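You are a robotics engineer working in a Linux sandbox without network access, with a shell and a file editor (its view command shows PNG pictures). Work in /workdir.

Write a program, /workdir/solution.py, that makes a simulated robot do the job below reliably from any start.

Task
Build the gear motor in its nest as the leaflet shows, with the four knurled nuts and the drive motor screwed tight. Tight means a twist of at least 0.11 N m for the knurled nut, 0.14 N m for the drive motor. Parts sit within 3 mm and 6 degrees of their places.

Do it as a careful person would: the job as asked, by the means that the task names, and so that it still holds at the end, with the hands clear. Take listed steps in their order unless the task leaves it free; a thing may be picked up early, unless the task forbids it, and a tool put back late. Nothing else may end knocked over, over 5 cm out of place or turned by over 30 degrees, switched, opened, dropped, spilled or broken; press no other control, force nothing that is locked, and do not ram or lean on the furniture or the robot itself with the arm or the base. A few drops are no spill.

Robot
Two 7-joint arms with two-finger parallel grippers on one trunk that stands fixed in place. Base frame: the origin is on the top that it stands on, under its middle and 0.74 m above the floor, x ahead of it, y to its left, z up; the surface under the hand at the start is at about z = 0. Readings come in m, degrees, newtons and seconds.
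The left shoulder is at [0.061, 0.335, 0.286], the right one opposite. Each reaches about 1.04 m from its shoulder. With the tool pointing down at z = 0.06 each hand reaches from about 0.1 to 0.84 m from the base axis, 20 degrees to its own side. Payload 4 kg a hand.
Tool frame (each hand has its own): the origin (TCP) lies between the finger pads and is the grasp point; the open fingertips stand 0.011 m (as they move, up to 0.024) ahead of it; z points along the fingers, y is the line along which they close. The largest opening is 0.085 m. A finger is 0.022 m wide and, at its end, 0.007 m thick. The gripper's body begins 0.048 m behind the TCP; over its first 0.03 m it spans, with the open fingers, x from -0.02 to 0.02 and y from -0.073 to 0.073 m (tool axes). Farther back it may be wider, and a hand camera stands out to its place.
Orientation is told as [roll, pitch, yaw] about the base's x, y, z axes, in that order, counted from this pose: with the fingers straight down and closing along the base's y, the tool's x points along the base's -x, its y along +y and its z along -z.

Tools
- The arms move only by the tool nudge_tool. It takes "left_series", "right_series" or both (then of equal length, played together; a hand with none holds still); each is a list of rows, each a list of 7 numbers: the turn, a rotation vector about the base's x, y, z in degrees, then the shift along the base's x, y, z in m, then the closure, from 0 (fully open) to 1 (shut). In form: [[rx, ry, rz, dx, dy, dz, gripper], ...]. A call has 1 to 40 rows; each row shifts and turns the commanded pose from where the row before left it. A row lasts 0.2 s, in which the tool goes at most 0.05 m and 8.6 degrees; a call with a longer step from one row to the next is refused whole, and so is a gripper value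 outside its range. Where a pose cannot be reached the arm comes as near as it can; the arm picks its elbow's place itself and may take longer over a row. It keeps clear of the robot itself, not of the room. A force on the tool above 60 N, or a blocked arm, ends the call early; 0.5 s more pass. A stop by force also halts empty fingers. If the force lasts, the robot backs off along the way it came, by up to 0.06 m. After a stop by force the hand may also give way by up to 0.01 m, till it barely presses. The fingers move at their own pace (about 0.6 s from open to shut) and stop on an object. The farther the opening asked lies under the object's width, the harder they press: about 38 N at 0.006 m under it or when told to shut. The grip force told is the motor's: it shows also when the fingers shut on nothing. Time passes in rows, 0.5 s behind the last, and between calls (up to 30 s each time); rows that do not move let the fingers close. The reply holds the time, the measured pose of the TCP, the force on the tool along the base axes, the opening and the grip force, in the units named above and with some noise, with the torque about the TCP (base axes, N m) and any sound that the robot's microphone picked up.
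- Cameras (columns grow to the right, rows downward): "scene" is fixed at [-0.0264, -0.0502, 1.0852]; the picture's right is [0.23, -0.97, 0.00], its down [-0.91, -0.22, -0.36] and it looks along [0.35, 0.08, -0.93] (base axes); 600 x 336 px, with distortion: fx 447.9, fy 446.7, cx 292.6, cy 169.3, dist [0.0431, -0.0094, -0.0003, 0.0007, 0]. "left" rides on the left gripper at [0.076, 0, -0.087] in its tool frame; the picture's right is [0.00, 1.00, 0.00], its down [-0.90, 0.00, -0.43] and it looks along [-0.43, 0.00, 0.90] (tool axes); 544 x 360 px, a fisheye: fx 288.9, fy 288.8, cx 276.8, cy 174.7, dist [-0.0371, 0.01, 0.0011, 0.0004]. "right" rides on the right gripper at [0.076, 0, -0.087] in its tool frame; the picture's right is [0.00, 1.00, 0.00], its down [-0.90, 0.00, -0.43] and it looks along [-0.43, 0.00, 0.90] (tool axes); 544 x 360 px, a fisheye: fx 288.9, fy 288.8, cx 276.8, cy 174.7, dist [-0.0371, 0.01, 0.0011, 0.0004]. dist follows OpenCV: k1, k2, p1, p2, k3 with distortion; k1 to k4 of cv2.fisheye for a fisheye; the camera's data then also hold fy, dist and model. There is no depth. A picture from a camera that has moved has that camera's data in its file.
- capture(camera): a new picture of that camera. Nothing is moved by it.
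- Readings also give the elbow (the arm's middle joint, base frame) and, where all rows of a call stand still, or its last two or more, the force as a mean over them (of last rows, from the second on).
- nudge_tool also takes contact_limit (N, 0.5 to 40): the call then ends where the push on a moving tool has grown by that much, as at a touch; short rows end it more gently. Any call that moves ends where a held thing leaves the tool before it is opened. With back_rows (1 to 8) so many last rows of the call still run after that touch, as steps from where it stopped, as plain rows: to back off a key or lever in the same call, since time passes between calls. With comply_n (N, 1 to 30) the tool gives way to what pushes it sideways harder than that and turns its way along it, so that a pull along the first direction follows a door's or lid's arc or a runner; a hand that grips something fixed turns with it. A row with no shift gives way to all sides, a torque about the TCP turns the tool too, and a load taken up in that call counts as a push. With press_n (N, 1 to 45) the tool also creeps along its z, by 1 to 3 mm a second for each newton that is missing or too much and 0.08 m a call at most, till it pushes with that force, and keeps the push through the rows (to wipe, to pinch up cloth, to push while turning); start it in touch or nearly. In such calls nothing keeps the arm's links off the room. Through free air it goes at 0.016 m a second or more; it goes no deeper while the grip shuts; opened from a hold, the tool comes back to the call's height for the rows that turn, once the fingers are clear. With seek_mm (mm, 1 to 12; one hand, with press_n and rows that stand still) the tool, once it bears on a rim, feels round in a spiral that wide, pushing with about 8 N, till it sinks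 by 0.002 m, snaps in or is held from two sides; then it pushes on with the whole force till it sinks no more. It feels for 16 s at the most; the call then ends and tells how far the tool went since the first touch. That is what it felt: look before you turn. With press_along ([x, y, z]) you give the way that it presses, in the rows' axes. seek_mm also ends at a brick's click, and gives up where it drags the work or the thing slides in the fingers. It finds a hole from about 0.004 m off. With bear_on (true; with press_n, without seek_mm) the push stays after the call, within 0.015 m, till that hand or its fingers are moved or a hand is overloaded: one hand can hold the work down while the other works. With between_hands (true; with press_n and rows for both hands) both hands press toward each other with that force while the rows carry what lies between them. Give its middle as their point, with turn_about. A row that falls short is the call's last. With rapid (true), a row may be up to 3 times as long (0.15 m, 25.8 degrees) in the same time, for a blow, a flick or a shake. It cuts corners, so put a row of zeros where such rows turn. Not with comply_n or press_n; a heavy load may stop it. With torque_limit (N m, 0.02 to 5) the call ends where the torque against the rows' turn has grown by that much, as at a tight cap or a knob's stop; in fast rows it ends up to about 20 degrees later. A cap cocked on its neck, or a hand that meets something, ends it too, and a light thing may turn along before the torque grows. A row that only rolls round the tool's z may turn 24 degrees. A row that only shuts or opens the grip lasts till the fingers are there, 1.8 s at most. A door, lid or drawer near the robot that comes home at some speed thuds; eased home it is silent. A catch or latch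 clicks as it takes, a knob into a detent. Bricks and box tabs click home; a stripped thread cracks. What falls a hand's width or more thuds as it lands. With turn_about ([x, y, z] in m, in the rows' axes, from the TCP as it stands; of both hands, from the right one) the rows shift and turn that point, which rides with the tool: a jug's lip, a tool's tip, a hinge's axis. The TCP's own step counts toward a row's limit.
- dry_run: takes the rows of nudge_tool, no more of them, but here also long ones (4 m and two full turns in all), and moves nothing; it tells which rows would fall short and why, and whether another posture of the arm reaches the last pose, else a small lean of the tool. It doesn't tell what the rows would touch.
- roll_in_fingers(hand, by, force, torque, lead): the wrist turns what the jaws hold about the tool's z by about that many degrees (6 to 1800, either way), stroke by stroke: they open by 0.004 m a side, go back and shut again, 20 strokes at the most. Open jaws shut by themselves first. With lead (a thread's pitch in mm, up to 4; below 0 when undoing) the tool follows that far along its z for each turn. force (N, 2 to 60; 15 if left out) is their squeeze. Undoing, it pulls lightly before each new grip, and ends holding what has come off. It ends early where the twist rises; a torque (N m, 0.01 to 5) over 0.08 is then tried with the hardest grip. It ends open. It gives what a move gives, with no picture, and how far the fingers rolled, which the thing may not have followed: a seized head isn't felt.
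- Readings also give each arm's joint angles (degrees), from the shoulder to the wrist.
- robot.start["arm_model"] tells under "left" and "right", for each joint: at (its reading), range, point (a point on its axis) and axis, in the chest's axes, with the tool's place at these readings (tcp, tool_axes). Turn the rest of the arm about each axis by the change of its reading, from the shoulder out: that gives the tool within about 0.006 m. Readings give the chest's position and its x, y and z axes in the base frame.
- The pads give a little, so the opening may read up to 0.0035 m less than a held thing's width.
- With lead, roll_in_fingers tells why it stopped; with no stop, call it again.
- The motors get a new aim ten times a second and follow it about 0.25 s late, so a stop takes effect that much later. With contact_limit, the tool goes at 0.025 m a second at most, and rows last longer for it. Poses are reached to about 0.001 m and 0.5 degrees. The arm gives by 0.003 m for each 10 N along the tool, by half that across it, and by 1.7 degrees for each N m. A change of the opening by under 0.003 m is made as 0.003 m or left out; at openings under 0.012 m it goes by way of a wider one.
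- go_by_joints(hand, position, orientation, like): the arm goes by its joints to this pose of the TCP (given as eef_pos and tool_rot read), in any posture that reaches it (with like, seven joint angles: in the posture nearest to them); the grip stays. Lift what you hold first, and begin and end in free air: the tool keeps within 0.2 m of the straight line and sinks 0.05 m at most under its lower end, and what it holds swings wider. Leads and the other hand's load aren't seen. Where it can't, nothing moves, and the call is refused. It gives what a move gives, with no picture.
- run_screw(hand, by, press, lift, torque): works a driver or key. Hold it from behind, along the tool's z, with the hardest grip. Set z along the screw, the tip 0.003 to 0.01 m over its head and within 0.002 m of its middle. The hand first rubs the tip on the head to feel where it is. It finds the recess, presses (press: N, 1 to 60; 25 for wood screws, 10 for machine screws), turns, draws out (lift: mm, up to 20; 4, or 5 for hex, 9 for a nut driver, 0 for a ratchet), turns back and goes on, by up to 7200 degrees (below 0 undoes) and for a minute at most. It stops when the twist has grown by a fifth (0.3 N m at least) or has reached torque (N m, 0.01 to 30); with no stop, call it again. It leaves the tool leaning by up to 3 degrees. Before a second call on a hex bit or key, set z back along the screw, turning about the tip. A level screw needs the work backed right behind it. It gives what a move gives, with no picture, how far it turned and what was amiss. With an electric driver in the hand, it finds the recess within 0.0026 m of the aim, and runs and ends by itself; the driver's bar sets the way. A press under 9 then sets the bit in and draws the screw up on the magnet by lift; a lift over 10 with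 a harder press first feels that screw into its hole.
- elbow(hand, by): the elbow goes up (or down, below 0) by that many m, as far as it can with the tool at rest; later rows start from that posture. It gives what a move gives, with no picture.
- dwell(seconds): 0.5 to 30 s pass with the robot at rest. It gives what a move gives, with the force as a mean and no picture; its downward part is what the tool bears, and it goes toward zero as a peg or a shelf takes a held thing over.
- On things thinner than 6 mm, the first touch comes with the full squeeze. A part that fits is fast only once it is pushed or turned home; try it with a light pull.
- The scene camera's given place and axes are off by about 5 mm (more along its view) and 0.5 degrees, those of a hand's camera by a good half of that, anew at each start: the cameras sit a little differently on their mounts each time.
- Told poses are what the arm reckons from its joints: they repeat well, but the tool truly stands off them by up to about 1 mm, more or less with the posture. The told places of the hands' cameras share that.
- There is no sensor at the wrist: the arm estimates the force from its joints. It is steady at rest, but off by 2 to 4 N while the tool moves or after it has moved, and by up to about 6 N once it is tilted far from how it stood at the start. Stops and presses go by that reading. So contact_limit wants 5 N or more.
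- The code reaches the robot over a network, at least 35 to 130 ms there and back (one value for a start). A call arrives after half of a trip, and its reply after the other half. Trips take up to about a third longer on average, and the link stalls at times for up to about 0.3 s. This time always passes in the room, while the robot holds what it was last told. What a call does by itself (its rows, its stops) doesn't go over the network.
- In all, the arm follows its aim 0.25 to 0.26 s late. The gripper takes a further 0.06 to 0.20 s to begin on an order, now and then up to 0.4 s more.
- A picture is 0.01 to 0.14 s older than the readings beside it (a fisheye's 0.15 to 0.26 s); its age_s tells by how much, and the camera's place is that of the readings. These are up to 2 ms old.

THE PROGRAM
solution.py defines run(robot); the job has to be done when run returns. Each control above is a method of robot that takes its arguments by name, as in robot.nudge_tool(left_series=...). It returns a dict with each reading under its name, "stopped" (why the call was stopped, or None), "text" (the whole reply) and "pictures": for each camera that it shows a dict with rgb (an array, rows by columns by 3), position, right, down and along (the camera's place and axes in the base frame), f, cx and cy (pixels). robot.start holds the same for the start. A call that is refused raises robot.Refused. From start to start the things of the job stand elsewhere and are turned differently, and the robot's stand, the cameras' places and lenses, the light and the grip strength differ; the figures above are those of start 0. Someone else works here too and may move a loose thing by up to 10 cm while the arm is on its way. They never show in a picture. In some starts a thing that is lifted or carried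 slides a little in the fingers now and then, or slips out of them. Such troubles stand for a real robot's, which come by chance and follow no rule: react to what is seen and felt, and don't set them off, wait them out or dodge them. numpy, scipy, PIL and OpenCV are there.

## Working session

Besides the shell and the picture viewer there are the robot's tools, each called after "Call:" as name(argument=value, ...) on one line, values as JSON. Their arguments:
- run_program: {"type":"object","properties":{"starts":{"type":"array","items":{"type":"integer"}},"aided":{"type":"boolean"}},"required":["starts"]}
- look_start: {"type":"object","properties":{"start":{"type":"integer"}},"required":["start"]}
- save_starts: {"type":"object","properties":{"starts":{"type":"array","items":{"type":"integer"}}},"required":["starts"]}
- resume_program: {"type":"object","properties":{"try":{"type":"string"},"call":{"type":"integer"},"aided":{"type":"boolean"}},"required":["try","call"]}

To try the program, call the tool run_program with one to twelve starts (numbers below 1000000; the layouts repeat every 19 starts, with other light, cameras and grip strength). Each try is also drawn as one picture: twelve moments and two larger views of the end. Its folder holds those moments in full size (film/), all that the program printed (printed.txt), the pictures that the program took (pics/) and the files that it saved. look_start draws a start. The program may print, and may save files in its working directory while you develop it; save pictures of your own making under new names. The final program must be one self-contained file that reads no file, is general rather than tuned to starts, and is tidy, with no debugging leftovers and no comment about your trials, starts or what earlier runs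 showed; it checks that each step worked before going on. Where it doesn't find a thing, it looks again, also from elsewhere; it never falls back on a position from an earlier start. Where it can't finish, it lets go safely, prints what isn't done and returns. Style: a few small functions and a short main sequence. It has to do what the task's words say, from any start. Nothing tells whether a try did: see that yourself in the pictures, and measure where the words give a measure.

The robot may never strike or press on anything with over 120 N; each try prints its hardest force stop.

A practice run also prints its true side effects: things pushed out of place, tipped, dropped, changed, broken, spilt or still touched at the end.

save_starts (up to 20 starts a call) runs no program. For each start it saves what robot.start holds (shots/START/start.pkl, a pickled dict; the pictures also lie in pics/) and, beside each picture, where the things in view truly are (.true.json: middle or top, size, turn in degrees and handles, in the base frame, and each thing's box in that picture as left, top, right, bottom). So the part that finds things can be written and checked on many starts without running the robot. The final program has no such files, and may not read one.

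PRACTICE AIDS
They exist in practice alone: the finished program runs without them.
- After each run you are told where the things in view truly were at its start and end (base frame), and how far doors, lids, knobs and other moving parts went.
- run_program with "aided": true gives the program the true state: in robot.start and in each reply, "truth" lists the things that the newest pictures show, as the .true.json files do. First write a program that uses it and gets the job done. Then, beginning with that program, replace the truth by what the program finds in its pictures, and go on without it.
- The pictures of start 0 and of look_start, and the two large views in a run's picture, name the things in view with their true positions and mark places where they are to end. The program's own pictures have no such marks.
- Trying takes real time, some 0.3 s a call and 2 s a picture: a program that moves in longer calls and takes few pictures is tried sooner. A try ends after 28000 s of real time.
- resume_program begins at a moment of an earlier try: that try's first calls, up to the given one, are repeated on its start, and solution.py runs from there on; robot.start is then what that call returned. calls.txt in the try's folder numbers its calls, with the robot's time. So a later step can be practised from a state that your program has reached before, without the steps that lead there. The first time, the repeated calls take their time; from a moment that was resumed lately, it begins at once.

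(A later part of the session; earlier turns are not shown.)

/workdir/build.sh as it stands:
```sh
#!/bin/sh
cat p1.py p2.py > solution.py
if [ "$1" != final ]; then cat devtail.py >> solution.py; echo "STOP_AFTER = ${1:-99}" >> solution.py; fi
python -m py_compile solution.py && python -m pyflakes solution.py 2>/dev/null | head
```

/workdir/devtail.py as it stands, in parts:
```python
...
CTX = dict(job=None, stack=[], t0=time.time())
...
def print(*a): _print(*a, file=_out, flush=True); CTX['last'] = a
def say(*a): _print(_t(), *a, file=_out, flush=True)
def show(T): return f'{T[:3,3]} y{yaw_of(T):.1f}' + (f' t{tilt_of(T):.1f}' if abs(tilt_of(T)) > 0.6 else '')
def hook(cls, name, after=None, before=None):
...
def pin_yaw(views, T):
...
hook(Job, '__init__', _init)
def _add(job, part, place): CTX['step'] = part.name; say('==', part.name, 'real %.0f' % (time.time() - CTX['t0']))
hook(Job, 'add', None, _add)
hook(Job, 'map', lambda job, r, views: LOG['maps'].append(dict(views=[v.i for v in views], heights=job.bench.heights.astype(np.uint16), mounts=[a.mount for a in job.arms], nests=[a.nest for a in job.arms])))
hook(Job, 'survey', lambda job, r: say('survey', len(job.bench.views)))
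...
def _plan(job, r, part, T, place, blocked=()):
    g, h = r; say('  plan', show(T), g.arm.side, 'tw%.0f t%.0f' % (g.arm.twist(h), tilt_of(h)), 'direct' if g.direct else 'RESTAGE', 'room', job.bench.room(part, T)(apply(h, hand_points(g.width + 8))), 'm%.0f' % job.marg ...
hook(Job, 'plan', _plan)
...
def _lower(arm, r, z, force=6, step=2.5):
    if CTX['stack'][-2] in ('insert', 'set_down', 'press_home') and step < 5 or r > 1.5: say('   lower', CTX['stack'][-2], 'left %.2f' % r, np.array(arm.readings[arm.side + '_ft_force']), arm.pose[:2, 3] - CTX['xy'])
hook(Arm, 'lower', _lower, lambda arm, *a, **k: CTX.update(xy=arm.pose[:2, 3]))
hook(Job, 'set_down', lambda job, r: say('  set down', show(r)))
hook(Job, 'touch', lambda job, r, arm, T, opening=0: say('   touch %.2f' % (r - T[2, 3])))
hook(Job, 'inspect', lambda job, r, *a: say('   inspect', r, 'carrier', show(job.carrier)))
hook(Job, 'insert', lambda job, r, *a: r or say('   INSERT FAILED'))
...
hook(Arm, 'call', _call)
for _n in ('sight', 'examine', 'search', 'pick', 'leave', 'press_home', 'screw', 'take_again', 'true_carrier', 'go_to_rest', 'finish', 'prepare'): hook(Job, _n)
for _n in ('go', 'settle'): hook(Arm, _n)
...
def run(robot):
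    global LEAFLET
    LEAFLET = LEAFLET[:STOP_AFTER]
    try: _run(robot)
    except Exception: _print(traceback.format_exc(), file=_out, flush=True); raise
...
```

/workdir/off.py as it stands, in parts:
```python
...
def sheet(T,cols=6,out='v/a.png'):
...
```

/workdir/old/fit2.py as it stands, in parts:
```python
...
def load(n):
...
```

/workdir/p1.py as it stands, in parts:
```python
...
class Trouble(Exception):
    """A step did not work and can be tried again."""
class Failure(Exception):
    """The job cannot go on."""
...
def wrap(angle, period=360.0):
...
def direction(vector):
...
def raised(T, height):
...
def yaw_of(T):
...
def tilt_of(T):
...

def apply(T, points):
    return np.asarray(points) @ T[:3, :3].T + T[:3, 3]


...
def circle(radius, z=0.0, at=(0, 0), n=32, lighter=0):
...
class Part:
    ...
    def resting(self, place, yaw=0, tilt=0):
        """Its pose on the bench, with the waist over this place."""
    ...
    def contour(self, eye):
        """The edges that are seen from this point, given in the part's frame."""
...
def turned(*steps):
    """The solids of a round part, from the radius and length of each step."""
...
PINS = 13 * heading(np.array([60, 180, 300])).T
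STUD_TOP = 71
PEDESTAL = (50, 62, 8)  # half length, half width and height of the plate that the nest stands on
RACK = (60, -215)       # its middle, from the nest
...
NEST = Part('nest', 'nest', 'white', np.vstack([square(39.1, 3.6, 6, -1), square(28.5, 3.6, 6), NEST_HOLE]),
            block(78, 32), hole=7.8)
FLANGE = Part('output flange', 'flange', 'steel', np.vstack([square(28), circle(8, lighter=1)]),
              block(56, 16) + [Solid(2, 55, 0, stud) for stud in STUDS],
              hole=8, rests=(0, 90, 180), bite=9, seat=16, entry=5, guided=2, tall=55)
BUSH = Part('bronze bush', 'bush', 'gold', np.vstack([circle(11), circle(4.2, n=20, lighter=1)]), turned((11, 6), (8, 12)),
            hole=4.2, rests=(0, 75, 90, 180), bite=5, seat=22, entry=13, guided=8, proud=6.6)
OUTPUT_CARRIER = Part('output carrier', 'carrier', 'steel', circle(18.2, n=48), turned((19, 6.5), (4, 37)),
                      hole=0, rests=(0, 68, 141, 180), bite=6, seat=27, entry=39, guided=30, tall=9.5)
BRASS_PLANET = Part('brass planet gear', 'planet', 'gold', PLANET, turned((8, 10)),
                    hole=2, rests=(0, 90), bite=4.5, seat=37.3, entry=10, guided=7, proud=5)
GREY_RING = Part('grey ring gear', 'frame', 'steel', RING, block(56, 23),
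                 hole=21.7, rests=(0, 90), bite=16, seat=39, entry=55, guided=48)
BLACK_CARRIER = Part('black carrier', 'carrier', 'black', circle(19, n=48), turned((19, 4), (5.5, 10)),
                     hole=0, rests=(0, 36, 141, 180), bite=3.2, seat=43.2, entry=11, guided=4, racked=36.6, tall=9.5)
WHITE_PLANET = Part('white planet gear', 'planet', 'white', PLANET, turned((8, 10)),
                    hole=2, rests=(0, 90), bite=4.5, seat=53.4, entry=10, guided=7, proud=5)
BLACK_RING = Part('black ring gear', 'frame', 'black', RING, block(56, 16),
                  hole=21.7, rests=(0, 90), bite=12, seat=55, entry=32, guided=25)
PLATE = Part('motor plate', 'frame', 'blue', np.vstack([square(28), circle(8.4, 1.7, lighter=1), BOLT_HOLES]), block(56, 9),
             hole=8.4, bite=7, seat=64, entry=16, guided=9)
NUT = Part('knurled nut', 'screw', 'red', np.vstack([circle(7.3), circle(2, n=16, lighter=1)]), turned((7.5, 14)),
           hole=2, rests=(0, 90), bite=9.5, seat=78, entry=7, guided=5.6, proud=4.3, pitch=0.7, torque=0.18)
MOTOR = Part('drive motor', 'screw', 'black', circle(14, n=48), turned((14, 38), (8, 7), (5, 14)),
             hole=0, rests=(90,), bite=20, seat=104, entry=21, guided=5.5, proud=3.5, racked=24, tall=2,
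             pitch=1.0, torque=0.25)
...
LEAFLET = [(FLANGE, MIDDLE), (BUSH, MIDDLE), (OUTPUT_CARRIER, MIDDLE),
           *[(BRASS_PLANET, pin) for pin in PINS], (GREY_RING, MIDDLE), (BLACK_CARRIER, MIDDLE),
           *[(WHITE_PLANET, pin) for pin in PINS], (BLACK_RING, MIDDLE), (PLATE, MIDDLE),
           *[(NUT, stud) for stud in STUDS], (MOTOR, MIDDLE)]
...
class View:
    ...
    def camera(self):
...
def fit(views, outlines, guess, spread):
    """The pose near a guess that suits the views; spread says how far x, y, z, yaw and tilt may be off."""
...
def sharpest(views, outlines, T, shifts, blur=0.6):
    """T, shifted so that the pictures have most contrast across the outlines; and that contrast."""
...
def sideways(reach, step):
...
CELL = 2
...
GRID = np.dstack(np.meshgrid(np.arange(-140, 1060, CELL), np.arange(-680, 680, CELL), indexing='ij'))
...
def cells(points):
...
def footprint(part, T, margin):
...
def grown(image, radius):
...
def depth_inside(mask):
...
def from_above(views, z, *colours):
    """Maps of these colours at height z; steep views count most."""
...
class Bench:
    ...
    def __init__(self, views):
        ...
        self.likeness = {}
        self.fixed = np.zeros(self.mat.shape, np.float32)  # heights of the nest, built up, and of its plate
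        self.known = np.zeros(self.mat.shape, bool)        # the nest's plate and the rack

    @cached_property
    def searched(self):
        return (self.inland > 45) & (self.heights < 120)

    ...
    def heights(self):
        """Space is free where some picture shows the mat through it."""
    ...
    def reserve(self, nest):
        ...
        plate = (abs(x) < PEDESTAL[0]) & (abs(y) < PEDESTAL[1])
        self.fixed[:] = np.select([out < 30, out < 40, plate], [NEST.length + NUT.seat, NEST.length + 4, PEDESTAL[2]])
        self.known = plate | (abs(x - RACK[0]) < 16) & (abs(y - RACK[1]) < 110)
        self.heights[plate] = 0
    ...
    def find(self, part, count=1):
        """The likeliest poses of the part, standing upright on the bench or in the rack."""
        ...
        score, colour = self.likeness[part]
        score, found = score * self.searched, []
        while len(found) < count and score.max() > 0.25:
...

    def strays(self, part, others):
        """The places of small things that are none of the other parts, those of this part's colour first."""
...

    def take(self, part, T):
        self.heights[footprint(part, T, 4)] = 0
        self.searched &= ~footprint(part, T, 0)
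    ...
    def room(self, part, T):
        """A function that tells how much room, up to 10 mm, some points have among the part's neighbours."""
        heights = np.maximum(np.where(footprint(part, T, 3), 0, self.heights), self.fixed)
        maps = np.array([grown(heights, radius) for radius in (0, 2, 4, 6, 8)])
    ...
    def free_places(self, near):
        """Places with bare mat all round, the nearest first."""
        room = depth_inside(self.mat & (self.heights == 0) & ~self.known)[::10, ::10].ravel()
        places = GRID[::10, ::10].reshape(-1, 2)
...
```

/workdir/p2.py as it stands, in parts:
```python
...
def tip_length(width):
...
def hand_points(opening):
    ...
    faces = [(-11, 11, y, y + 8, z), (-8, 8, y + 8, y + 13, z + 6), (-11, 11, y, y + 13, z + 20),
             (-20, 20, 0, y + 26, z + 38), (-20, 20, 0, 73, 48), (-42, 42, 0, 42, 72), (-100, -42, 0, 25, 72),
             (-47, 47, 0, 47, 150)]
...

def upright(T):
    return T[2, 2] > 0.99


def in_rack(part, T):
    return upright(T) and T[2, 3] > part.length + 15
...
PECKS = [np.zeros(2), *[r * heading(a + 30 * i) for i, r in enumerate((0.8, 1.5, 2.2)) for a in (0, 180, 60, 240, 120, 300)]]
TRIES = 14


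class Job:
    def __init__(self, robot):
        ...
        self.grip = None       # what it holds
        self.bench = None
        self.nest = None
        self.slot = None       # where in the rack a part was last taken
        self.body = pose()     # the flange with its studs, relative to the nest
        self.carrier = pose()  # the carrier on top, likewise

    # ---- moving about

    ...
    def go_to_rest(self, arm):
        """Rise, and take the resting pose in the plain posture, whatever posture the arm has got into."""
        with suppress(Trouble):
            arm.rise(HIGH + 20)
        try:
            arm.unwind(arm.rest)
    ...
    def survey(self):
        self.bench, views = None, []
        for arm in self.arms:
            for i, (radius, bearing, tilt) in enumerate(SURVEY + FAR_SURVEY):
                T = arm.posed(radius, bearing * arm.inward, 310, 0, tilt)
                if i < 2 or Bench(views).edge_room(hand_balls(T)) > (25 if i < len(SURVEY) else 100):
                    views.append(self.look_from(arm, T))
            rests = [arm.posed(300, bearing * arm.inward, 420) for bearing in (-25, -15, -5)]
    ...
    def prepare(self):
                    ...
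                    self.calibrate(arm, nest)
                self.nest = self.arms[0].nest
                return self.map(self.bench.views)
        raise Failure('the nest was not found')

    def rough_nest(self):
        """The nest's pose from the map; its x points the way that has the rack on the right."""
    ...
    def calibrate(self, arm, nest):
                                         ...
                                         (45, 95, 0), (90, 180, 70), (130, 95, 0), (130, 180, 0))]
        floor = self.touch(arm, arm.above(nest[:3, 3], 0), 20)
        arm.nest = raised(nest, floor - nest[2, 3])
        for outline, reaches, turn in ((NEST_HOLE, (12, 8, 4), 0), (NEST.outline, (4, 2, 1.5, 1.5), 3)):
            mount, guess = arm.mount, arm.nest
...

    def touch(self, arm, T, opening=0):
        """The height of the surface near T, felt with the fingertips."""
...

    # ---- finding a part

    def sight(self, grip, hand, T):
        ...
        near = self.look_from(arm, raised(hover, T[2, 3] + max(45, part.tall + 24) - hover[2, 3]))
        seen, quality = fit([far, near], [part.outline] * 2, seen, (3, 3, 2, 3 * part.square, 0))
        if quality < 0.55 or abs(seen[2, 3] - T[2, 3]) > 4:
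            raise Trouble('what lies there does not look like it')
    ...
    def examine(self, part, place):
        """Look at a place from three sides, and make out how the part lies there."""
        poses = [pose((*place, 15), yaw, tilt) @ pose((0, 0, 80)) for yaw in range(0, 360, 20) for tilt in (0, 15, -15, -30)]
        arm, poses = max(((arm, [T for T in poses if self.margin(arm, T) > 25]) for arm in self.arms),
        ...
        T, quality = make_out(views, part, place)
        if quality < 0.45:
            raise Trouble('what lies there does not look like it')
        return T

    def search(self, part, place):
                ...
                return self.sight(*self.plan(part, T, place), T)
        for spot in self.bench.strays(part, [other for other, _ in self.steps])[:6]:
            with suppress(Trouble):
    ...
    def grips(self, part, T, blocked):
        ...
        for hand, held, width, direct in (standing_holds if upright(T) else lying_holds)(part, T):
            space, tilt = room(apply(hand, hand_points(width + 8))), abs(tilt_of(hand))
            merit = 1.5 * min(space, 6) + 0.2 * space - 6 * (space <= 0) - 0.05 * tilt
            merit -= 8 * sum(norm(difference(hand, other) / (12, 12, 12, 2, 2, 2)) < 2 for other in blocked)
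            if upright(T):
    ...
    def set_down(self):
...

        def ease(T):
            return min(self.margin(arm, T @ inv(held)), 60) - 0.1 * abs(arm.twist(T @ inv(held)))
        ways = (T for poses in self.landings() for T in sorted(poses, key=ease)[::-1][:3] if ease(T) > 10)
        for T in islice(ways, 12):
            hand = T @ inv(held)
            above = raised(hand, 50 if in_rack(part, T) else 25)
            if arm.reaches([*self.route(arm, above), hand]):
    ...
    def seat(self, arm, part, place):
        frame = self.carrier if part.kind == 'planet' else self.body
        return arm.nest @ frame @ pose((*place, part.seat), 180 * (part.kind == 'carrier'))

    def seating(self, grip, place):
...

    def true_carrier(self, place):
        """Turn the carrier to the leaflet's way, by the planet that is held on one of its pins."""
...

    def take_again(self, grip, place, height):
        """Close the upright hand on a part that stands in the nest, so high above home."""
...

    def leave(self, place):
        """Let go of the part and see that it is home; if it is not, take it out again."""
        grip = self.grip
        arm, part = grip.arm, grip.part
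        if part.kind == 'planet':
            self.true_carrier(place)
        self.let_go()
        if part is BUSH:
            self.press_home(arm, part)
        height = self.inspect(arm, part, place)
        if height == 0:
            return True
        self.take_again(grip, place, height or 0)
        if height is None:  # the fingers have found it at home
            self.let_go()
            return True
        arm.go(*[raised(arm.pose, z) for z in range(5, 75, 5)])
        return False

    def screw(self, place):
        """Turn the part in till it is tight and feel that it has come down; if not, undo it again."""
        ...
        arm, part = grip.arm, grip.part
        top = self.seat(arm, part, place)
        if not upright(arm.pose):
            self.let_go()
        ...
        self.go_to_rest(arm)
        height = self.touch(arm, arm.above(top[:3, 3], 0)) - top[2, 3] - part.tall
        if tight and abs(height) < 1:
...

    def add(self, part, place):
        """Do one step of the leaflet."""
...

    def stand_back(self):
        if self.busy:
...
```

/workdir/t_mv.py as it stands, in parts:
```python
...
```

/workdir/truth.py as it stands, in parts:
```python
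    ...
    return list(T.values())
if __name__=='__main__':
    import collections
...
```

View /workdir/v/a.png

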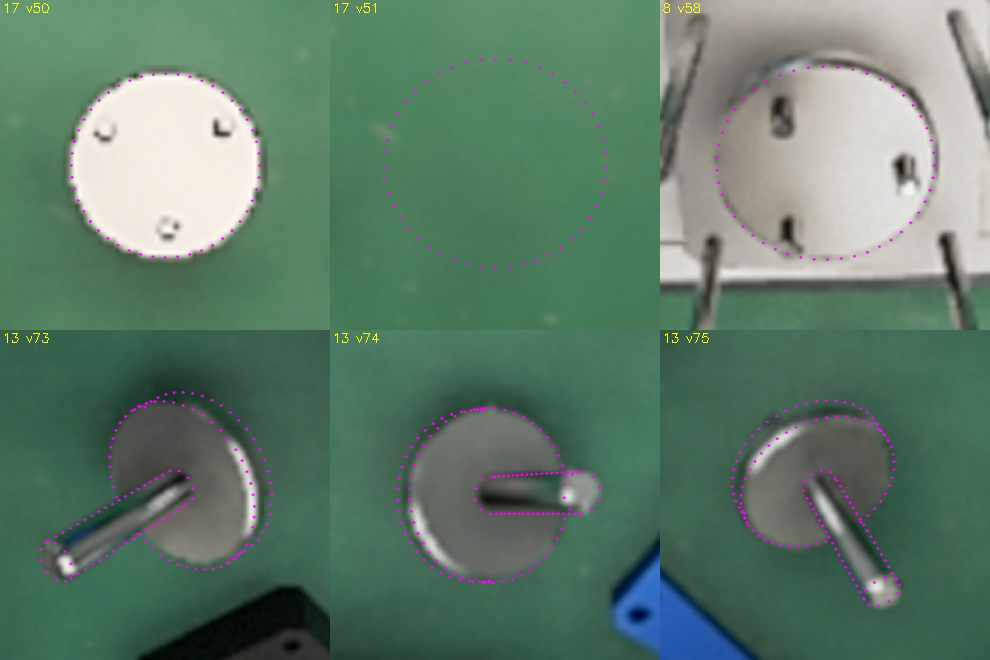

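```bash
cd /workdir && grep -H "end real" runs/024_start*/log.txt | cut -c1-70; python t_mv.py 024 2>&1 | tail -20; cat > t_c.py <<'EOF'
from vl import *
import p1
r=Run('024_start13'); F=[f for f in r.fits if f['tag']=='make_out' and f['q']>0.38]
F=[F[0],F[4]]
for rad,t,sr in [(19,6.5,4),(19,5,4),(19,4.5,4),(19,4,4),(18.6,4.5,4),(18.6,4,4),(18.6,3.5,4),(18.3,4,4),(18.6,4,3.7)]:
    P=Part('c','carrier','steel',OUTPUT_CARRIER.outline,turned((rad,t),(sr,43.5-t)),0,tall=9.5)
    out=[]
    for f in F:
        V=[r.view(i) for i in f['views']]; T=f['T']
        for _ in range(3): T,q=fit(V,[P.contour(apply(inv(T),v.camera[:3,3])) for v in V],T,(3,3,2,6,3))
        out.append(f'q{q:.2f} z{T[2,3]:.1f} t{tilt_of(T):.1f}')
    print(rad,t,sr,out,P.resting(np.zeros(2),0,141)[2,3].round(1))
EOF
python t_c.py
```

```text
runs/024_start10/log.txt: 1294 end real 1214
runs/024_start12/log.txt: 1003 end real 978
runs/024_start13/log.txt: 2394 end real 2075
runs/024_start14/log.txt: 5393 end real 8341
runs/024_start15/log.txt: 1121 end real 1084
runs/024_start16/log.txt: 1006 end real 961
runs/024_start17/log.txt: 2551 end real 2173
runs/024_start2/log.txt: 1058 end real 990
runs/024_start3/log.txt: 4244 end real 3474
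runs/024_start5/log.txt: 2861 end real 2411
runs/024_start7/log.txt: 3557 end real 4880
runs/024_start8/log.txt: 3896 end real 3803
13 v 82 t580 output carrier | new parts bin [ 695. -530.   35.] 0
16 v 48 t372 output carrier | new knurled nut [245.  16.   7.] 0
3 v 25 t150 None | new knurled nut [167. -31.   7.] 0
5 v 146 t1151 brass planet gear | new knurled nut [337. 161.   7.] 90
5 v 182 t1408 brass planet gear | new knurled nut [439. 141.   7.] 0
5 v 257 t1905 brass planet gear | new parts bin [ 695. -530.   35.] 0
7 v 42 t280 bronze bush | new knurled nut [ 280. -298.    7.] 0
7 v 94 t691 brass planet gear | new parts bin [ 695. -430.   35.] 0
7 v 94 t691 brass planet gear | new parts bin [ 695. -770.   35.] 0
8 v 35 t210 output flange | new knurled nut [527.  10.   7.] 0
{'name': 'output flange', 'centre': [0.449, -0.009, 0.068], 'size': [0.056, 0.056, 0.071], 'yaw': 90.0, 'tilt': 0, 'foot_top_z': [0.032, 0.103]}
19 6.5 4 ['q0.48 z9.8 t141.9', 'q0.45 z11.4 t141.0'] 12.0
19 5 4 ['q0.51 z10.8 t142.6', 'q0.49 z12.2 t141.5'] 12.0
19 4.5 4 ['q0.50 z11.0 t142.8', 'q0.54 z12.6 t141.4'] 12.0
19 4 4 ['q0.49 z11.4 t142.7', 'q0.55 z12.8 t141.5'] 12.0
18.6 4.5 4 ['q0.56 z11.3 t142.4', 'q0.53 z12.6 t141.5'] 11.7
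18.6 4 4 ['q0.54 z11.4 t142.6', 'q0.51 z12.8 t141.6'] 11.7
18.6 3.5 4 ['q0.50 z12.4 t142.0', 'q0.50 z13.2 t141.7'] 11.7
18.3 4 4 ['q0.53 z12.8 t141.2', 'q0.50 z12.9 t141.8'] 11.5
18.6 4 3.7 ['q0.51 z11.9 t141.7', 'q0.52 z12.8 t141.6'] 11.7
```

```bash
cd /workdir && cat > t_e.py <<'EOF'
from vl import *
from collections import defaultdict
E=defaultdict(list)
for d in sorted(glob.glob('runs/'+sys.argv[1]+'_start*')):
    if not glob.glob(d+'/log.pkl'): continue
    L=pickle.load(open(d+'/log.pkl','rb')); seen=set()
    for f in L['fits']:
        if f['tag']!='inspect' or f['views'][-1] in seen or f['q']<0.4: continue
        seen.add(f['views'][-1]); e=L['views'][f['views'][-1]]
        c=[np.array(t['centre'])*1000 for t in e['truth'] or [] if t['name']==f['step']]
        c=[x for x in c if norm(x[:2]-f['T'][:2,3])<4]
        if c: E[f['step']].append([*(f['T'][:2,3]-c[0][:2]),*(f['guess'][:2,3]-c[0][:2]),f['T'][2,3]-f['guess'][2,3],f['q']])
for k,v in E.items():
    v=np.array(v); print(k.ljust(18),len(v),'fit rms',np.sqrt((v[:,:2]**2).mean()).round(2),'max',abs(v[:,:2]).max().round(1),'| guess rms',np.sqrt((v[:,2:4]**2).mean()).round(2),'max',abs(v[:,2:4]).max().round(1),'| dz',v[:,4].min().round(1),v[:,4].mean().round(1),v[:,4].max().round(1),'q',v[:,5].min().round(2),v[:,5].mean().round(2))
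EOF
python t_e.py 024; grep -h "lower insert" runs/024_start{2,10,12,15,16}/log.txt | awk '{print $5}' | tr '\n' ' '
```

```text
output flange      12 fit rms 0.45 max 1.0 | guess rms 0.54 max 1.7 | dz -0.3 0.2 1.4 q 0.66 0.76
bronze bush        11 fit rms 0.45 max 1.4 | guess rms 0.56 max 1.4 | dz -0.7 -0.3 0.3 q 0.7 0.82
output carrier     10 fit rms 0.61 max 1.5 | guess rms 0.35 max 0.7 | dz -0.2 0.7 1.7 q 0.55 0.62
brass planet gear  28 fit rms 0.57 max 1.6 | guess rms 0.74 max 1.9 | dz 0.1 0.6 2.2 q 0.64 0.82
grey ring gear     9 fit rms 0.54 max 1.3 | guess rms 0.58 max 1.0 | dz -0.2 0.1 0.4 q 0.48 0.79
black carrier      7 fit rms 0.59 max 1.7 | guess rms 0.71 max 2.0 | dz 0.2 0.4 0.6 q 0.42 0.45
white planet gear  19 fit rms 0.74 max 3.1 | guess rms 1.01 max 3.2 | dz -0.0 0.7 2.8 q 0.51 0.81
black ring gear    5 fit rms 0.5 max 1.0 | guess rms 0.59 max 1.0 | dz -0.5 -0.1 0.2 q 0.7 0.74
motor plate        5 fit rms 0.58 max 1.1 | guess rms 0.41 max 0.7 | dz -0.3 -0.1 0.0 q 0.56 0.58
1.00 -0.30 1.70 -0.30 0.50 -0.20 1.60 0.40 -0.40 0.10 0.20 1.00 0.83 1.30 3.40 1.20 0.00 0.00 0.60 1.40 0.60 0.30 -0.10 0.00 0.60 1.20 1.10 3.60 1.70 -0.30 -0.20 0.60 0.60 0.30 -0.30 0.10 0.60 1.10 1.10 1.50 3.70 1.30 -0.90 -0.20 -0.20 4.53 -0.10 0.20 0.20 -0.00 1.19 5.40 1.60 5.00 1.90 0.20 -0.20 -0.00 0.70 0.50 0.00 -0.40 -0.20 0.80 1.50 
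```

```bash
cd /workdir && cp p1.py old/p1_v24.py && cp p2.py old/p2_v24.py && python - <<'EOF'
s=open('p1.py').read()
def rep(a,b,n=1):
    global s
    assert s.count(a)==n,(a,s.count(a)); s=s.replace(a,b)
rep("turned((19, 6.5), (4, 37)),\n                      hole=0, rests=(0, 68, 141, 180)","turned((19, 4.5), (4, 39)),\n                      hole=0, rests=(0, 68.5, 141.5, 180)")
rep("seat=37.3, entry=10, guided=7, proud=5)","seat=37.3, entry=10, guided=8.3, proud=6.5)")
rep("seat=53.4, entry=10, guided=7, proud=5)","seat=53.4, entry=10, guided=8.3, proud=6.5)")
rep("seat=39, entry=55, guided=48)","seat=39, entry=55, guided=40)")
rep("seat=55, entry=32, guided=25)","seat=55, entry=32, guided=12)")
rep("seat=64, entry=16, guided=9)","seat=64, entry=16, guided=3.5)")
rep("rests=(0, 36, 141, 180), bite=3.2, seat=43.2, entry=11, guided=4,","rests=(0, 36, 141.5, 180), bite=3.2, seat=43.2, entry=11, guided=2.5,")
rep("[NEST.length + NUT.seat, NEST.length + 4, PEDESTAL[2]]","[NEST.length + STUD_TOP, NEST.length + 4, PEDESTAL[2]]")
rep("""        self.fixed = np.zeros(self.mat.shape, np.float32)  # heights of the nest, built up, and of its plate
        self.known = np.zeros(self.mat.shape, bool)        # the nest's plate and the rack
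""","""        self.fixed = np.zeros(self.mat.shape, np.float32)  # heights of the nest, built up, and of its plate
        self.rack = np.zeros(self.mat.shape, bool)
""")
rep("return (self.inland > 45) & (self.heights < 120)","return (self.inland > 45) & (self.heights < 120) & (grown(self.heights, 24) > 0)")
rep("self.known = plate | (abs(x - RACK[0]) < 16) & (abs(y - RACK[1]) < 110)","self.rack = (abs(x - RACK[0]) < 16) & (abs(y - RACK[1]) < 110)")
rep("score, found = score * self.searched, []","score, found = score * self.searched * (~self.rack | (part.racked > 0)), []")
a=s.index("    def strays("); b=s.index("    def take(")
s=s[:a]+'''    def strays(self, part, others, bare):
        """The places of things that may be the part lying down; first those where the mat was bare before."""
        colour, mat = from_above(self.views, 10, part.colour, 'mat')
        things = (mat < 0.6) & (self.inland > 45) & (grown(self.fixed + self.rack, 6) == 0)
        for other in set(others) - {part}:
            for T in self.find(other, others.count(other)):
                things &= ~footprint(other, T, 6)
        places = []
        for mask in (things & (depth_inside(bare) > 8), things & (grown(self.heights, 4) > 0)):
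            count, labels = cv2.connectedComponents(grown(mask, 4).astype(np.uint8))
            patches = [mask & (labels == i) for i in range(1, count)]
            for patch in sorted(patches, key=lambda patch: -colour[patch].sum()):
                size, place = patch.sum() * (CELL / part.width) ** 2, GRID[patch].mean(0)
                if 0.15 < size < 3.5 and colour[patch].mean() > 0.2 and all(norm(place - p) > 15 for p in places):
                    places.append(place)
        return places

'''+s[b:]
rep("heights = np.maximum(np.where(footprint(part, T, 3), 0, self.heights), self.fixed)","heights = np.maximum(np.where(footprint(part, T, 3 if upright(T) else 10), 0, self.heights), self.fixed)")
rep("self.heights[footprint(part, T, 4)] = 0","self.heights[footprint(part, T, 4 if upright(T) else 10)] = 0")
rep("room = depth_inside(self.mat & (self.heights == 0) & ~self.known)","room = depth_inside(self.mat & (self.heights + self.fixed + self.rack == 0))")
rep("def apply(T, points):","def upright(T):\n    return T[2, 2] > 0.99\n\n\ndef apply(T, points):")
open('p1.py','w').write(s)

s=open('p2.py').read()
rep("def upright(T):\n    return T[2, 2] > 0.99\n\n\n","")
rep("(-42, 42, 0, 42, 72), (-100, -42, 0, 25, 72)","(-38, 38, 0, 38, 77), (-100, -42, 0, 25, 72)")
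rep("TRIES = 14\n","TRIES = 5\n")
rep("""        self.bench = None
        self.nest = None
        self.slot = None       # where in the rack a part was last taken
        self.body = pose()     # the flange with its studs, relative to the nest
        self.carrier = pose()  # the carrier on top, likewise
""","""        self.bench = None
        self.bare = None       # where the mat was bare at first
        self.nest = None
        self.slot = None       # where in the rack a part was last taken
        self.body = pose()     # the flange with its studs, relative to the nest
        self.spin = 0          # how far the carrier on top is turned from the leaflet's way
""")
rep("""        self.bench, views = None, []
        for arm in self.arms:
""","""        self.bench, views = None, []
        for arm in self.arms:
            self.go_to_rest(arm)
        for arm in self.arms:
""")
rep("""            for arm in self.arms:
                self.go_to_rest(arm)
            with suppress(Trouble):
                self.survey()
""","""            with suppress(Trouble):
                self.survey()
""")
rep("""                self.nest = self.arms[0].nest
                return self.map(self.bench.views)
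""","""                self.nest = self.arms[0].nest
                self.map(self.bench.views)
                self.bare = self.bench.mat
                return
""")
rep("""        floor = self.touch(arm, arm.above(nest[:3, 3], 0), 20)
        arm.nest = raised(nest, floor - nest[2, 3])
""","""        arm.nest = raised(nest, self.touch(arm, nest, 20))
""")
a=s.index("    def touch("); b=s.index("    # ---- finding a part")
s=s[:a]+'''    def touch(self, arm, T, opening, forces=()):
        """How far above T the fingertips meet a surface; one a little too high is pressed with these forces in turn."""
        hand = min((T @ pose((0, 0, tip_length(opening)), yaw) for yaw in range(0, 360, 90)), key=lambda G: abs(arm.twist(G)))
        arm.open_to(opening)
        self.travel(arm, raised(hand, 60))
        arm.settle(raised(hand, 60), 0.4)
        arm.lower(hand[2, 3] + 14, 10, 5)
        arm.lower(hand[2, 3] - 5, 5, 2)
        for force in forces:
            if 0.8 < arm.pose[2, 3] - hand[2, 3] < 9:
                arm.play([np.zeros(6)] * 8, press_n=force)
        height = arm.pose[2, 3] - tip_length(arm.width) - T[2, 3]
        arm.play([(0, 0, 0, 0, 0, 20)] * 4)
        return height

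'''+s[b:]
rep("""        seen, quality = fit([far, near], [part.outline] * 2, seen, (3, 3, 2, 3 * part.square, 0))
        if quality < 0.55 or""","""        seen, quality = fit([far, near], [part.outline] * 2, seen, (3, 3, 2, 3 * part.square, 0))
        if quality < 0.6 or""")
rep("for tilt in (0, 15, -15, -30)]","for tilt in (0, 15, -15, 30, -30)]")
rep("        if quality < 0.45:\n            raise Trouble('what lies there does not look like it')\n        return T","        if quality < 0.35:\n            raise Trouble('what lies there does not look like it')\n        return T")
rep("self.bench.strays(part, [other for other, _ in self.steps])[:6]","self.bench.strays(part, [other for other, _ in self.steps], self.bare)[:4]")
rep("""            space, tilt = room(apply(hand, hand_points(width + 8))), abs(tilt_of(hand))
            merit = 1.5 * min(space, 6) + 0.2 * space - 6 * (space <= 0) - 0.05 * tilt
""","""            points, tilt = hand_points(width + 8), abs(tilt_of(hand))
            spaces = [room(apply(hand, points[which])) for which in (points[:, 2] < 0, points[:, 2] >= 0)]
            merit = sum(1.5 * min(space, 6) + 0.2 * space - 6 * (space <= 0) for space in spaces) - 0.05 * tilt
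""")
rep("""        frame = self.carrier if part.kind == 'planet' else self.body
        return arm.nest @ frame @ pose((*place, part.seat), 180 * (part.kind == 'carrier'))
""","""        frame = pose(self.body[:3, 3], self.spin) if part.kind == 'planet' else self.body
        return arm.nest @ frame @ pose((*place, part.seat), 180 * (part.kind == 'carrier'))
""")
a=s.index("    def true_carrier("); b=s.index("    def take_again(")
s=s[:a]+'''    def seen_home(self, arm, part, place):
        """Whether the part is seen in its place; where exactly it is tells where the next ones go."""
        seat = self.seat(arm, part, place)
        twists = (-70, 70) if part.kind == 'planet' or part.hole > 20 else (-120, -40, 40, 120)
        views = [self.look_from(arm, arm.above((*seat[:2, 3], seat[2, 3] + 60), twist))
                 for twist in twists[::1 if arm.twist(arm.pose) < 0 else -1]]
        outlines = [part.outline] * len(views)
        seen, _ = sharpest(views, outlines, seat, sideways(4 if part.kind == 'planet' else 0, 0.5))
        seen, quality = fit(views, outlines, seen, (1, 1, 1, 2 * part.square, 0))
        if part.kind == 'carrier':
            self.spin = wrap(pin_yaw(views, seat) - yaw_of(seat), 120) + yaw_of(self.body)
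        if quality < 0.5 or abs(seen[2, 3] - seat[2, 3]) > 3:
            return False
        seen = inv(arm.nest) @ seen
        if part.kind == 'planet':
            self.spin = (self.spin + wrap(direction(seen[:2, 3] - self.body[:2, 3]) - direction(place))) / 2.5
        elif part in (FLANGE, BUSH, PLATE):
            self.body = pose((*seen[:2, 3], 0), yaw_of(seen))
        return True

    def felt_height(self, arm, part, place):
        """How far above home the fingertips find the part; the bush is pressed home on the way."""
        opening = part.width - 7 if part.width > 30 else 0
        top = raised(self.seat(arm, part, place), part.tall * (part is MOTOR))
        return self.touch(arm, pose(top[:3, 3], yaw_of(arm.nest @ self.body)), opening, (20, 32, 45, 45) * (part is BUSH))

'''+s[b:]
a=s.index("    def leave("); b=s.index("    def screw(")
s=s[:a]+'''    def leave(self, place):
        """Let go of the part, and feel and see that it is home; if it stands too high, take it out again."""
        grip = self.grip
        arm, part = grip.arm, grip.part
        self.let_go()
        if part.kind == 'planet' and self.seen_home(arm, part, place):
            return True
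        height = self.felt_height(arm, part, place)
        if height > 1.5:
            self.take_again(grip, place, height)
            arm.go(*[raised(arm.pose, z) for z in range(5, 75, 5)])
            return False
        if height < -2 or not self.seen_home(arm, part, place) and part.kind == 'planet':
            raise Trouble('it is not in its place')
        return True

'''+s[b:]
rep("""        top = self.seat(arm, part, place)
        if not upright(arm.pose):""","""        if not upright(arm.pose):""")
rep("height = self.touch(arm, arm.above(top[:3, 3], 0)) - top[2, 3] - part.tall","height = self.felt_height(arm, part, place)")
a=s.index("    def add("); b=s.index("    def stand_back(")
s=s[:a]+'''    def fetch(self, part, T, place):
        """Get the part into a grip that is fit for the nest, putting it down and taking it anew as need be."""
        for _ in range(5):
            if self.holding():
                T = self.set_down()
            self.pick(part, self.search(part, place) if T is None else T, place)
            if self.grip.direct:
                return
        raise Trouble('it could not be taken the right way')

    def add(self, part, place):
        """Do one step of the leaflet."""
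        T = next(iter(self.bench.find(part)), None)
        for _ in range(TRIES):
            try:
                self.fetch(part, T, place)
                if self.insert(place) and (self.screw if part.pitch else self.leave)(place):
                    return
            except Trouble as trouble:
                print(f'{part.name}: {trouble}; trying again')
                self.stand_back()
            T = None
        raise Failure(f'the {part.name} could not be put in')

'''+s[b:]
open('p2.py','w').write(s)

s=open('devtail.py').read()
rep("hook(Job, 'touch', lambda job, r, arm, T, opening=0: say('   touch %.2f' % (r - T[2, 3])))","hook(Job, 'touch', lambda job, r, *a: say('   touch %.2f' % r))")
rep("hook(Job, 'inspect', lambda job, r, *a: say('   inspect', r, 'carrier', show(job.carrier)))","hook(Job, 'seen_home', lambda job, r, *a: say('   seen', r, 'body', show(job.body), 'spin %.1f' % job.spin))")
rep("'press_home', 'screw', 'take_again', 'true_carrier',","'screw', 'take_again',")
rep("('insert', 'set_down', 'press_home') and step < 5 or r > 1.5","('insert', 'set_down') and step < 5 or r > 1.5 and CTX['stack'][-2] != 'touch'")
rep("    LEAFLET = LEAFLET[:STOP_AFTER]\n","")
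rep("    global LEAFLET\n","")
rep("def _add(job, part, place): CTX","def _add(job, part, place):\n    if len(LEAFLET) - len(job.steps) >= STOP_AFTER: raise Failure('DEV END')\n    CTX")
open('devtail.py','w').write(s)
EOF
./build.sh 13; cat > t_s.py <<'EOF'
from vl import *
exec(open('p2.py').read())
class R: start={}
def job(name,k):
    r=Run(name); M=r.L['maps']; J=Job(R); J.nest=M[1]['nests'][0]
    for a,n,m in zip(J.arms,M[1]['nests'],M[1]['mounts']): a.nest=n; a.mount=m
    J.map([r.view(i) for i in M[1]['views']]); J.bare=J.bench.mat
    J.map([r.view(i) for i in M[k]['views']]); return r,J
if __name__=='__main__':
  for name,k,part,n,T in [('024_start17',2,OUTPUT_CARRIER,2,OUTPUT_CARRIER.resting(np.array([53,-56.]),150,68.5)),('024_start13',1,OUTPUT_CARRIER,2,pose((478.7,-167.3,12),152,141.5)),('024_start7',2,BRASS_PLANET,5,pose((138,27.7,8),105,90))]:
    r,J=job(name,k); J.steps=J.steps[n:]
    print(name,[t[:3,3] for t in J.bench.find(part,3)],'strays',np.array(J.bench.strays(part,[p for p,_ in J.steps],J.bare)))
    room=J.bench.room(part,T)
    for g,h in J.grips(part,T,[])[:5]:
        p=hand_points(g.width+8); rest=next_rest(part,g.held)
        print('   ',g.arm.side,'tw%.0f t%.0f'%(g.arm.twist(h),tilt_of(h)),'rest',rest,'at t%.0f'%tilt_of(pose(tilt=rest)@inv(g.held)),[room(apply(h,p[w])) for w in (p[:,2]<0,p[:,2]>=0)],'m%.0f'%J.margin(g.arm,h),g.held[:3,3])
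EOF
python t_s.py
```

```text
024_start17 [array([ 58. , -64. ,  43.5]), array([574. , 384. ,  43.5]), array([346. , 366. ,  43.5])] strays [[ 694.44  429.03]
 [  46.15  -60.99]
 [  50.72 -491.45]]
    left tw42 t-35 rest 68.5 at t-35 [np.float64(8.0), np.float64(10.0)] m18 [  4.48  -0.   -19.69]
    left tw48 t-20 rest 68.5 at t-20 [np.float64(8.0), np.float64(10.0)] m11 [  3.62   0.   -18.62]
    right tw119 t55 rest 68.5 at t55 [np.float64(10.0), np.float64(10.0)] m26 [ -5.15  -0.   -21.39]
    left tw-138 t35 rest 68.5 at t35 [np.float64(8.0), np.float64(10.0)] m18 [ -4.48   0.   -19.69]
    right tw111 t45 rest 68.5 at t45 [np.float64(10.0), np.float64(10.0)] m14 [ -4.89   0.   -20.51]
024_start13 [array([ 482. , -166. ,   43.5]), array([300. , 260. ,  43.5]), array([100. , 176. ,  43.5])] strays [[ 695.77  212.71]
 [ 653.73 -268.9 ]
 [  -4.63  296.57]
 [ 107.54  195.49]
 [ 479.42 -170.61]]
    right tw131 t-0 rest 141.5 at t0 [np.float64(10.0), np.float64(10.0)] m208 [ -1.4   0.  -20.2]
    right tw118 t-20 rest 68.5 at t53 [np.float64(10.0), np.float64(-4.177388923443241)] m147 [ -0.55   0.   -19.86]
    right tw107 t-35 rest 68.5 at t38 [np.float64(10.0), np.float64(-10.80180619995021)] m116 [  0.14   0.   -19.8 ]
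    left tw33 t45 rest 68.5 at t-28 [np.float64(10.0), np.float64(-11.657357826247427)] m149 [ -0.59   0.   -19.87]
    left tw26 t20 rest 141.5 at t20 [np.float64(10.0), np.float64(-4.177388923443241)] m138 [  0.55  -0.   -19.86]
024_start7 [array([140.,  24.,  10.]), array([ 618., -468.,   10.])] strays [[140.52  21.97]]
    left tw0 t-35 rest 90 at t-35 [np.float64(-7.927089316556206), np.float64(10.0)] m37 [  2.09   0.   -25.18]
    left tw0 t-20 rest 90 at t-20 [np.float64(-7.138700857015664), np.float64(4.0)] m32 [  5.63   0.   -23.09]
    right tw39 t20 rest 90 at t20 [np.float64(-7.138700857015664), np.float64(4.0)] m28 [ -5.63  -0.   -23.09]
    left tw1 t-0 rest 90 at t-0 [np.float64(-8.139969186621668), np.float64(-6.739969186621669)] m26 [  5.     0.   -19.95]
    right tw28 t-0 rest 90 at t0 [np.float64(-8.139969186621668), np.float64(-6.739969186621668)] m26 [ -5.     0.   -19.95]
```

```bash
cd /workdir && cat > t_s2.py <<'EOF'
from t_s import *
ims=[]
for name,k,part,n in [('024_start17',2,OUTPUT_CARRIER,2),('024_start13',2,OUTPUT_CARRIER,2)]:
    r,J=job(name,k); J.steps=J.steps[n:]; B=J.bench
    P=B.strays(part,[p for p,_ in J.steps],J.bare); colour,mat=from_above(B.views,10,part.colour,'mat')
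    im=(np.dstack([np.clip(B.heights/120,0,1),mat*0.6,colour])*255).astype(np.uint8).copy()
    for p in P:
        c=cells(p); cv2.circle(im,(int(c[1]),int(c[0])),14,(255,255,255),1); print(p,'h',grown(B.heights,30)[c],'inland',B.inland[c].round())
    ims.append(im[::-1,::-1])
sheet(ims,2)
EOF
python t_s2.py
```

```text
[694.44 429.03] h 110.0 inland 92.0
[ 46.15 -60.99] h 54.0 inland 108.0
[  50.72 -491.45] h 0.0 inland 50.0
[694.93 223.85] h 135.0 inland 88.0
[ 650.22 -268.2 ] h 280.0 inland 134.0
[ -4.76 296.67] h 54.0 inland 58.0
[ 479.38 -170.66] h 54.0 inland 304.0
```

View /workdir/v/a.png

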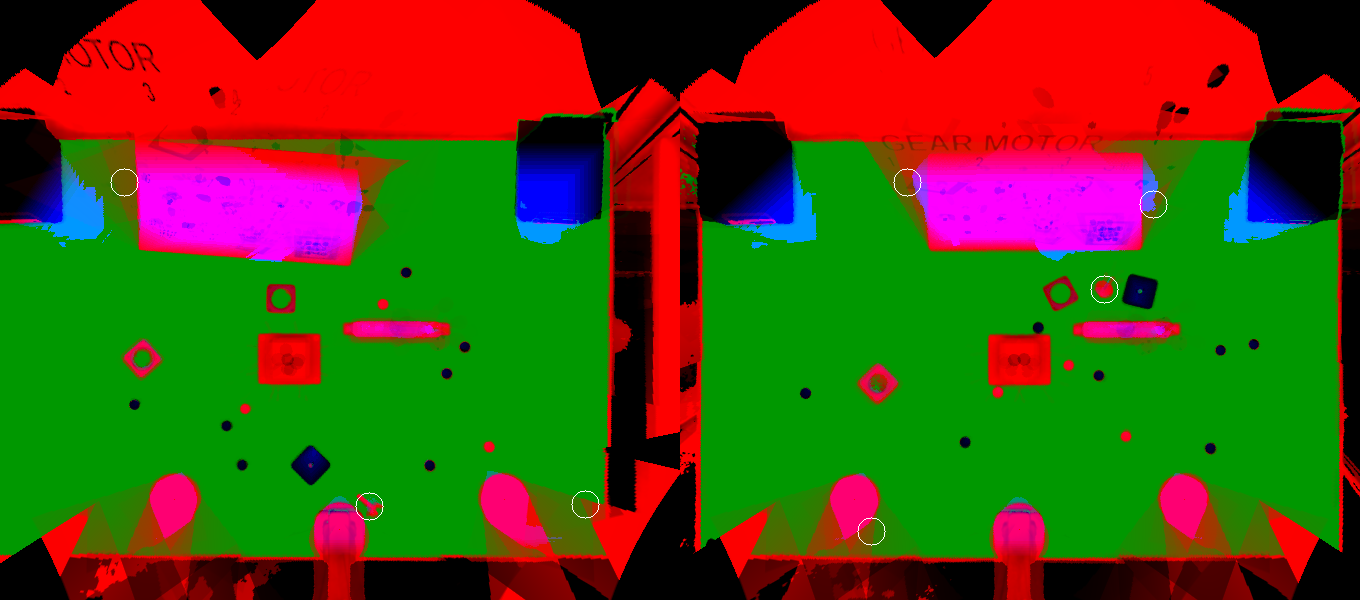

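```bash
cd /workdir && python - <<'EOF'
def rep(a,b,n=1):
    global s
    assert s.count(a)==n,(a,s.count(a)); s=s.replace(a,b)
s=open('p1.py').read()
rep("things = (mat < 0.6) & (self.inland > 45) & (grown(self.fixed + self.rack, 6) == 0)","things = (mat < 0.3) & (self.inland > 45) & (grown(self.heights, 20) < 100) & (grown(self.fixed + self.rack, 4) == 0)")
rep("if 0.15 < size < 3.5","if 0.1 < size < 3")
open('p1.py','w').write(s)
s=open('p2.py').read()
rep("""        def ease(T):
            return min(self.margin(arm, T @ inv(held)), 60) - 0.1 * abs(arm.twist(T @ inv(held)))
""","""        def ease(T):
            hand = T @ inv(held)
            onward = [self.margin(other, G) for G, then, *_ in lying_holds(part, T) for other in self.arms
                      if (next_rest(part, then) or 0) < abs(tilt_of(T)) - 1] if not upright(T) else []
            return min(self.margin(arm, hand), max(onward, default=60), 60) - 0.1 * abs(arm.twist(hand))
""")
open('p2.py','w').write(s)
EOF
python t_s2.py; cat > t_s3.py <<'EOF'
from t_s import *
# chain of regrasps, on paper
def chain(J,part,T):
    for k in range(5):
        G=[(g,h) for g,h in J.grips(part,T,[])[:30] if not g.direct or J.seating(g,(0,0) if part.kind!='planet' else PINS[0]) is not None]
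        if not G: print('     no grip'); return
        g,h=G[0]; room=J.bench.room(part,T); p=hand_points(g.width+8)
        print('     pick',T[:2,3].round(),'t%.0f'%tilt_of(T),g.arm.side,'tw%.0f t%.0f'%(g.arm.twist(h),tilt_of(h)),[round(float(room(apply(h,p[w]))),1) for w in (p[:,2]<0,p[:,2]>=0)],'m%.0f'%J.margin(g.arm,h),'direct' if g.direct else '',end=' ')
        J.bench.take(part,T); J.busy=g.arm
        if g.direct: print(); return
        J.grip=g; arm=g.arm; held=g.held
        class Stop(Exception): pass
        def reaches(goals): raise Stop(goals[-1])
        arm.reaches=reaches; J.route=lambda a,b:[]
        t=time.time()
        try: J.set_down()
        except Stop as e: h=e.args[0]; T=h@held; print('-> put tw%.0f t%.0f m%.0f %.1fs'%(arm.twist(h),tilt_of(h),J.margin(arm,h),time.time()-t)); J.bench.put(part,T)
        except Trouble as e: print(e); return
rng=np.random.default_rng(1)
for name,k in [('024_start17',2),('024_start13',2)]:
    r,J=job(name,k); J.slot=J.bench.find(MOTOR)[0]
    for part in [OUTPUT_CARRIER,FLANGE,BUSH,BRASS_PLANET,GREY_RING,BLACK_CARRIER,NUT,MOTOR]:
        for rest in part.rests:
            if rest==0: continue
            P=J.bench.free_places(J.nest[:2,3]); p=P[rng.integers(60)]
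            T=part.resting(p,rng.uniform(0,360),rest); H=J.bench.heights.copy(); J.bench.put(part,T); print(part.name,rest); chain(J,part,T); J.bench.heights[:]=H
    break
EOF
python t_s3.py
```

```text
[ 47.82 -60.37] h 54.0 inland 110.0
[562.28 351.01] h 110.0 inland 224.0
[537.33   5.52] h 110.0 inland 248.0
[730.66 226.25] h 110.0 inland 52.0
[734.48 -22.49] h 110.0 inland 50.0
[ 479.39 -169.97] h 54.0 inland 304.0
[566.22 171.55] h 110.0 inland 216.0
[ 566.57 -236.51] h 110.0 inland 218.0
output carrier 68.5
     pick [362. 239.] t68 left tw-1 t-35 [10.0, 10.0] m197  -> put tw107 t33 m70 0.1s
     pick [360. 260.] t0 left tw13 t-0 [10.0, 10.0] m79 direct 
output carrier 141.5
     pick [201. -39.] t142 right tw-9 t-20 [10.0, 10.0] m108  -> put tw-29 t53 m80 0.1s
     pick [361. 261.] t68 left tw37 t-35 [10.0, 10.0] m200  -> put tw107 t33 m70 0.1s
     pick [360. 260.] t0 left tw13 t-0 [10.0, 10.0] m79 direct 
output carrier 180
     pick [360. 280.] t180 left tw1 t-35 [10.0, 10.0] m191  -> put tw46 t4 m61 0.1s
     pick [361. 261.] t142 left tw27 t-35 [10.0, 10.0] m212  -> put tw111 t38 m75 0.1s
     pick [361. 262.] t68 left tw46 t-35 [10.0, 10.0] m167  -> put tw107 t34 m70 0.1s
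     pick [360. 260.] t0 left tw13 t-0 [10.0, 10.0] m79 direct 
output flange 90
     pick [ 253. -116.] t90 right tw69 t-35 [10.0, 10.0] m21  -> put tw-29 t55 m83 0.1s
     pick [360. 260.] t0 left tw-32 t0 [10.0, 10.0] m72 direct 
output flange 180
     pick [280. -40.] t180 left tw-101 t55 [10.0, 10.0] m155  -> put tw27 t-35 m210 0.1s
     pick [353. 256.] t90 right tw135 t-35 [10.0, 10.0] m73  -> put tw-29 t55 m83 0.1s
     pick [360. 260.] t-0 left tw-32 t-0 [10.0, 10.0] m72 direct 
bronze bush 75
     pick [357. 279.] t75 right tw120 t-35 [10.0, 10.0] m60  -> put tw-4 t40 m128 0.1s
     pick [360. 260.] t0 left tw-2 t-0 [10.0, 10.0] m74 direct 
bronze bush 90
     pick [220. -23.] t90 left tw-16 t-35 [10.0, 10.0] m88  -> put tw-115 t55 m69 0.1s
     pick [360. 260.] t-0 left tw-2 t0 [10.0, 10.0] m74 direct 
bronze bush 180
     pick [360. 260.] t180 left tw-2 t-35 [10.0, 10.0] m201  -> put tw114 t55 m60 0.1s
     pick [362. 262.] t90 left tw36 t-35 [10.0, 10.0] m200  -> put tw-115 t55 m69 0.1s
     pick [360. 260.] t-0 left tw-2 t0 [10.0, 10.0] m74 direct 
brass planet gear 90
     pick [361. 275.] t90 left tw-42 t-35 [10.0, 4.0] m177  -> put tw113 t55 m59 0.1s
     pick [360. 260.] t-0 left tw-2 t0 [10.0, 10.0] m73 direct 
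grey ring gear 90
     pick [236. -49.] t90 right tw34 t-35 [10.0, 10.0] m68  -> put tw-29 t55 m82 0.1s
     pick [360. 260.] t-0 left tw-32 t-0 [10.0, 10.0] m72 direct 
black carrier 36
     pick [401. 261.] t36 left tw39 t-35 [10.0, 10.0] m213  -> put tw-2 t1 m70 0.1s
     pick [360. 260.] t-0 left tw28 t0 [10.0, 10.0] m73 direct 
black carrier 141.5
     pick [259. -79.] t142 left tw29 t-0 [10.0, 10.0] m124  -> put tw-2 t0 m73 0.1s
     pick [359. 260.] t142 left tw-2 t-0 [10.0, 10.0] m73  -> put tw-2 t0 m73 0.1s
     pick [359. 260.] t142 left tw-2 t-0 [10.0, 10.0] m73  -> put tw-2 t-0 m73 0.1s
     pick [359. 260.] t142 left tw-2 t-0 [10.0, 10.0] m73  -> put tw-2 t0 m73 0.1s
     pick [359. 260.] t142 left tw-2 t-0 [10.0, 10.0] m73  -> put tw-2 t-0 m73 0.1s
black carrier 180
     pick [460. 300.] t180 left tw48 t-35 [10.0, 10.0] m161  -> put tw46 t4 m61 0.1s
     pick [361. 261.] t142 left tw43 t-0 [10.0, 10.0] m73  -> put tw-2 t-0 m73 0.1s
     pick [361. 260.] t142 left tw-2 t-0 [10.0, 10.0] m73  -> put tw-2 t-0 m73 0.1s
     pick [361. 260.] t142 left tw-2 t-0 [10.0, 10.0] m73  -> put tw-2 t0 m73 0.1s
     pick [361. 260.] t142 left tw-2 t-0 [10.0, 10.0] m73  -> put tw-2 t-0 m73 0.1s
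knurled nut 90
     pick [420. 253.] t90 left tw-54 t-35 [10.0, 10.0] m203  -> put tw113 t55 m58 0.1s
     pick [360. 260.] t0 left tw-2 t-0 [10.0, 10.0] m72 direct 
drive motor 90
     pick [246. -39.] t90 left tw56 t-0 [10.0, 10.0] m135  -> put tw-2 t0 m73 0.1s
     pick [346. 264.] t90 left tw-2 t-0 [10.0, 10.0] m73  -> put tw-2 t-0 m73 0.1s
     pick [346. 264.] t90 left tw-2 t-0 [10.0, 10.0] m73  -> put tw-2 t-0 m73 0.1s
     pick [346. 264.] t90 left tw-2 t-0 [10.0, 10.0] m73  -> put tw-2 t-0 m73 0.1s
     pick [346. 264.] t90 left tw-2 t-0 [10.0, 10.0] m73  -> put tw-2 t-0 m73 0.1s
```

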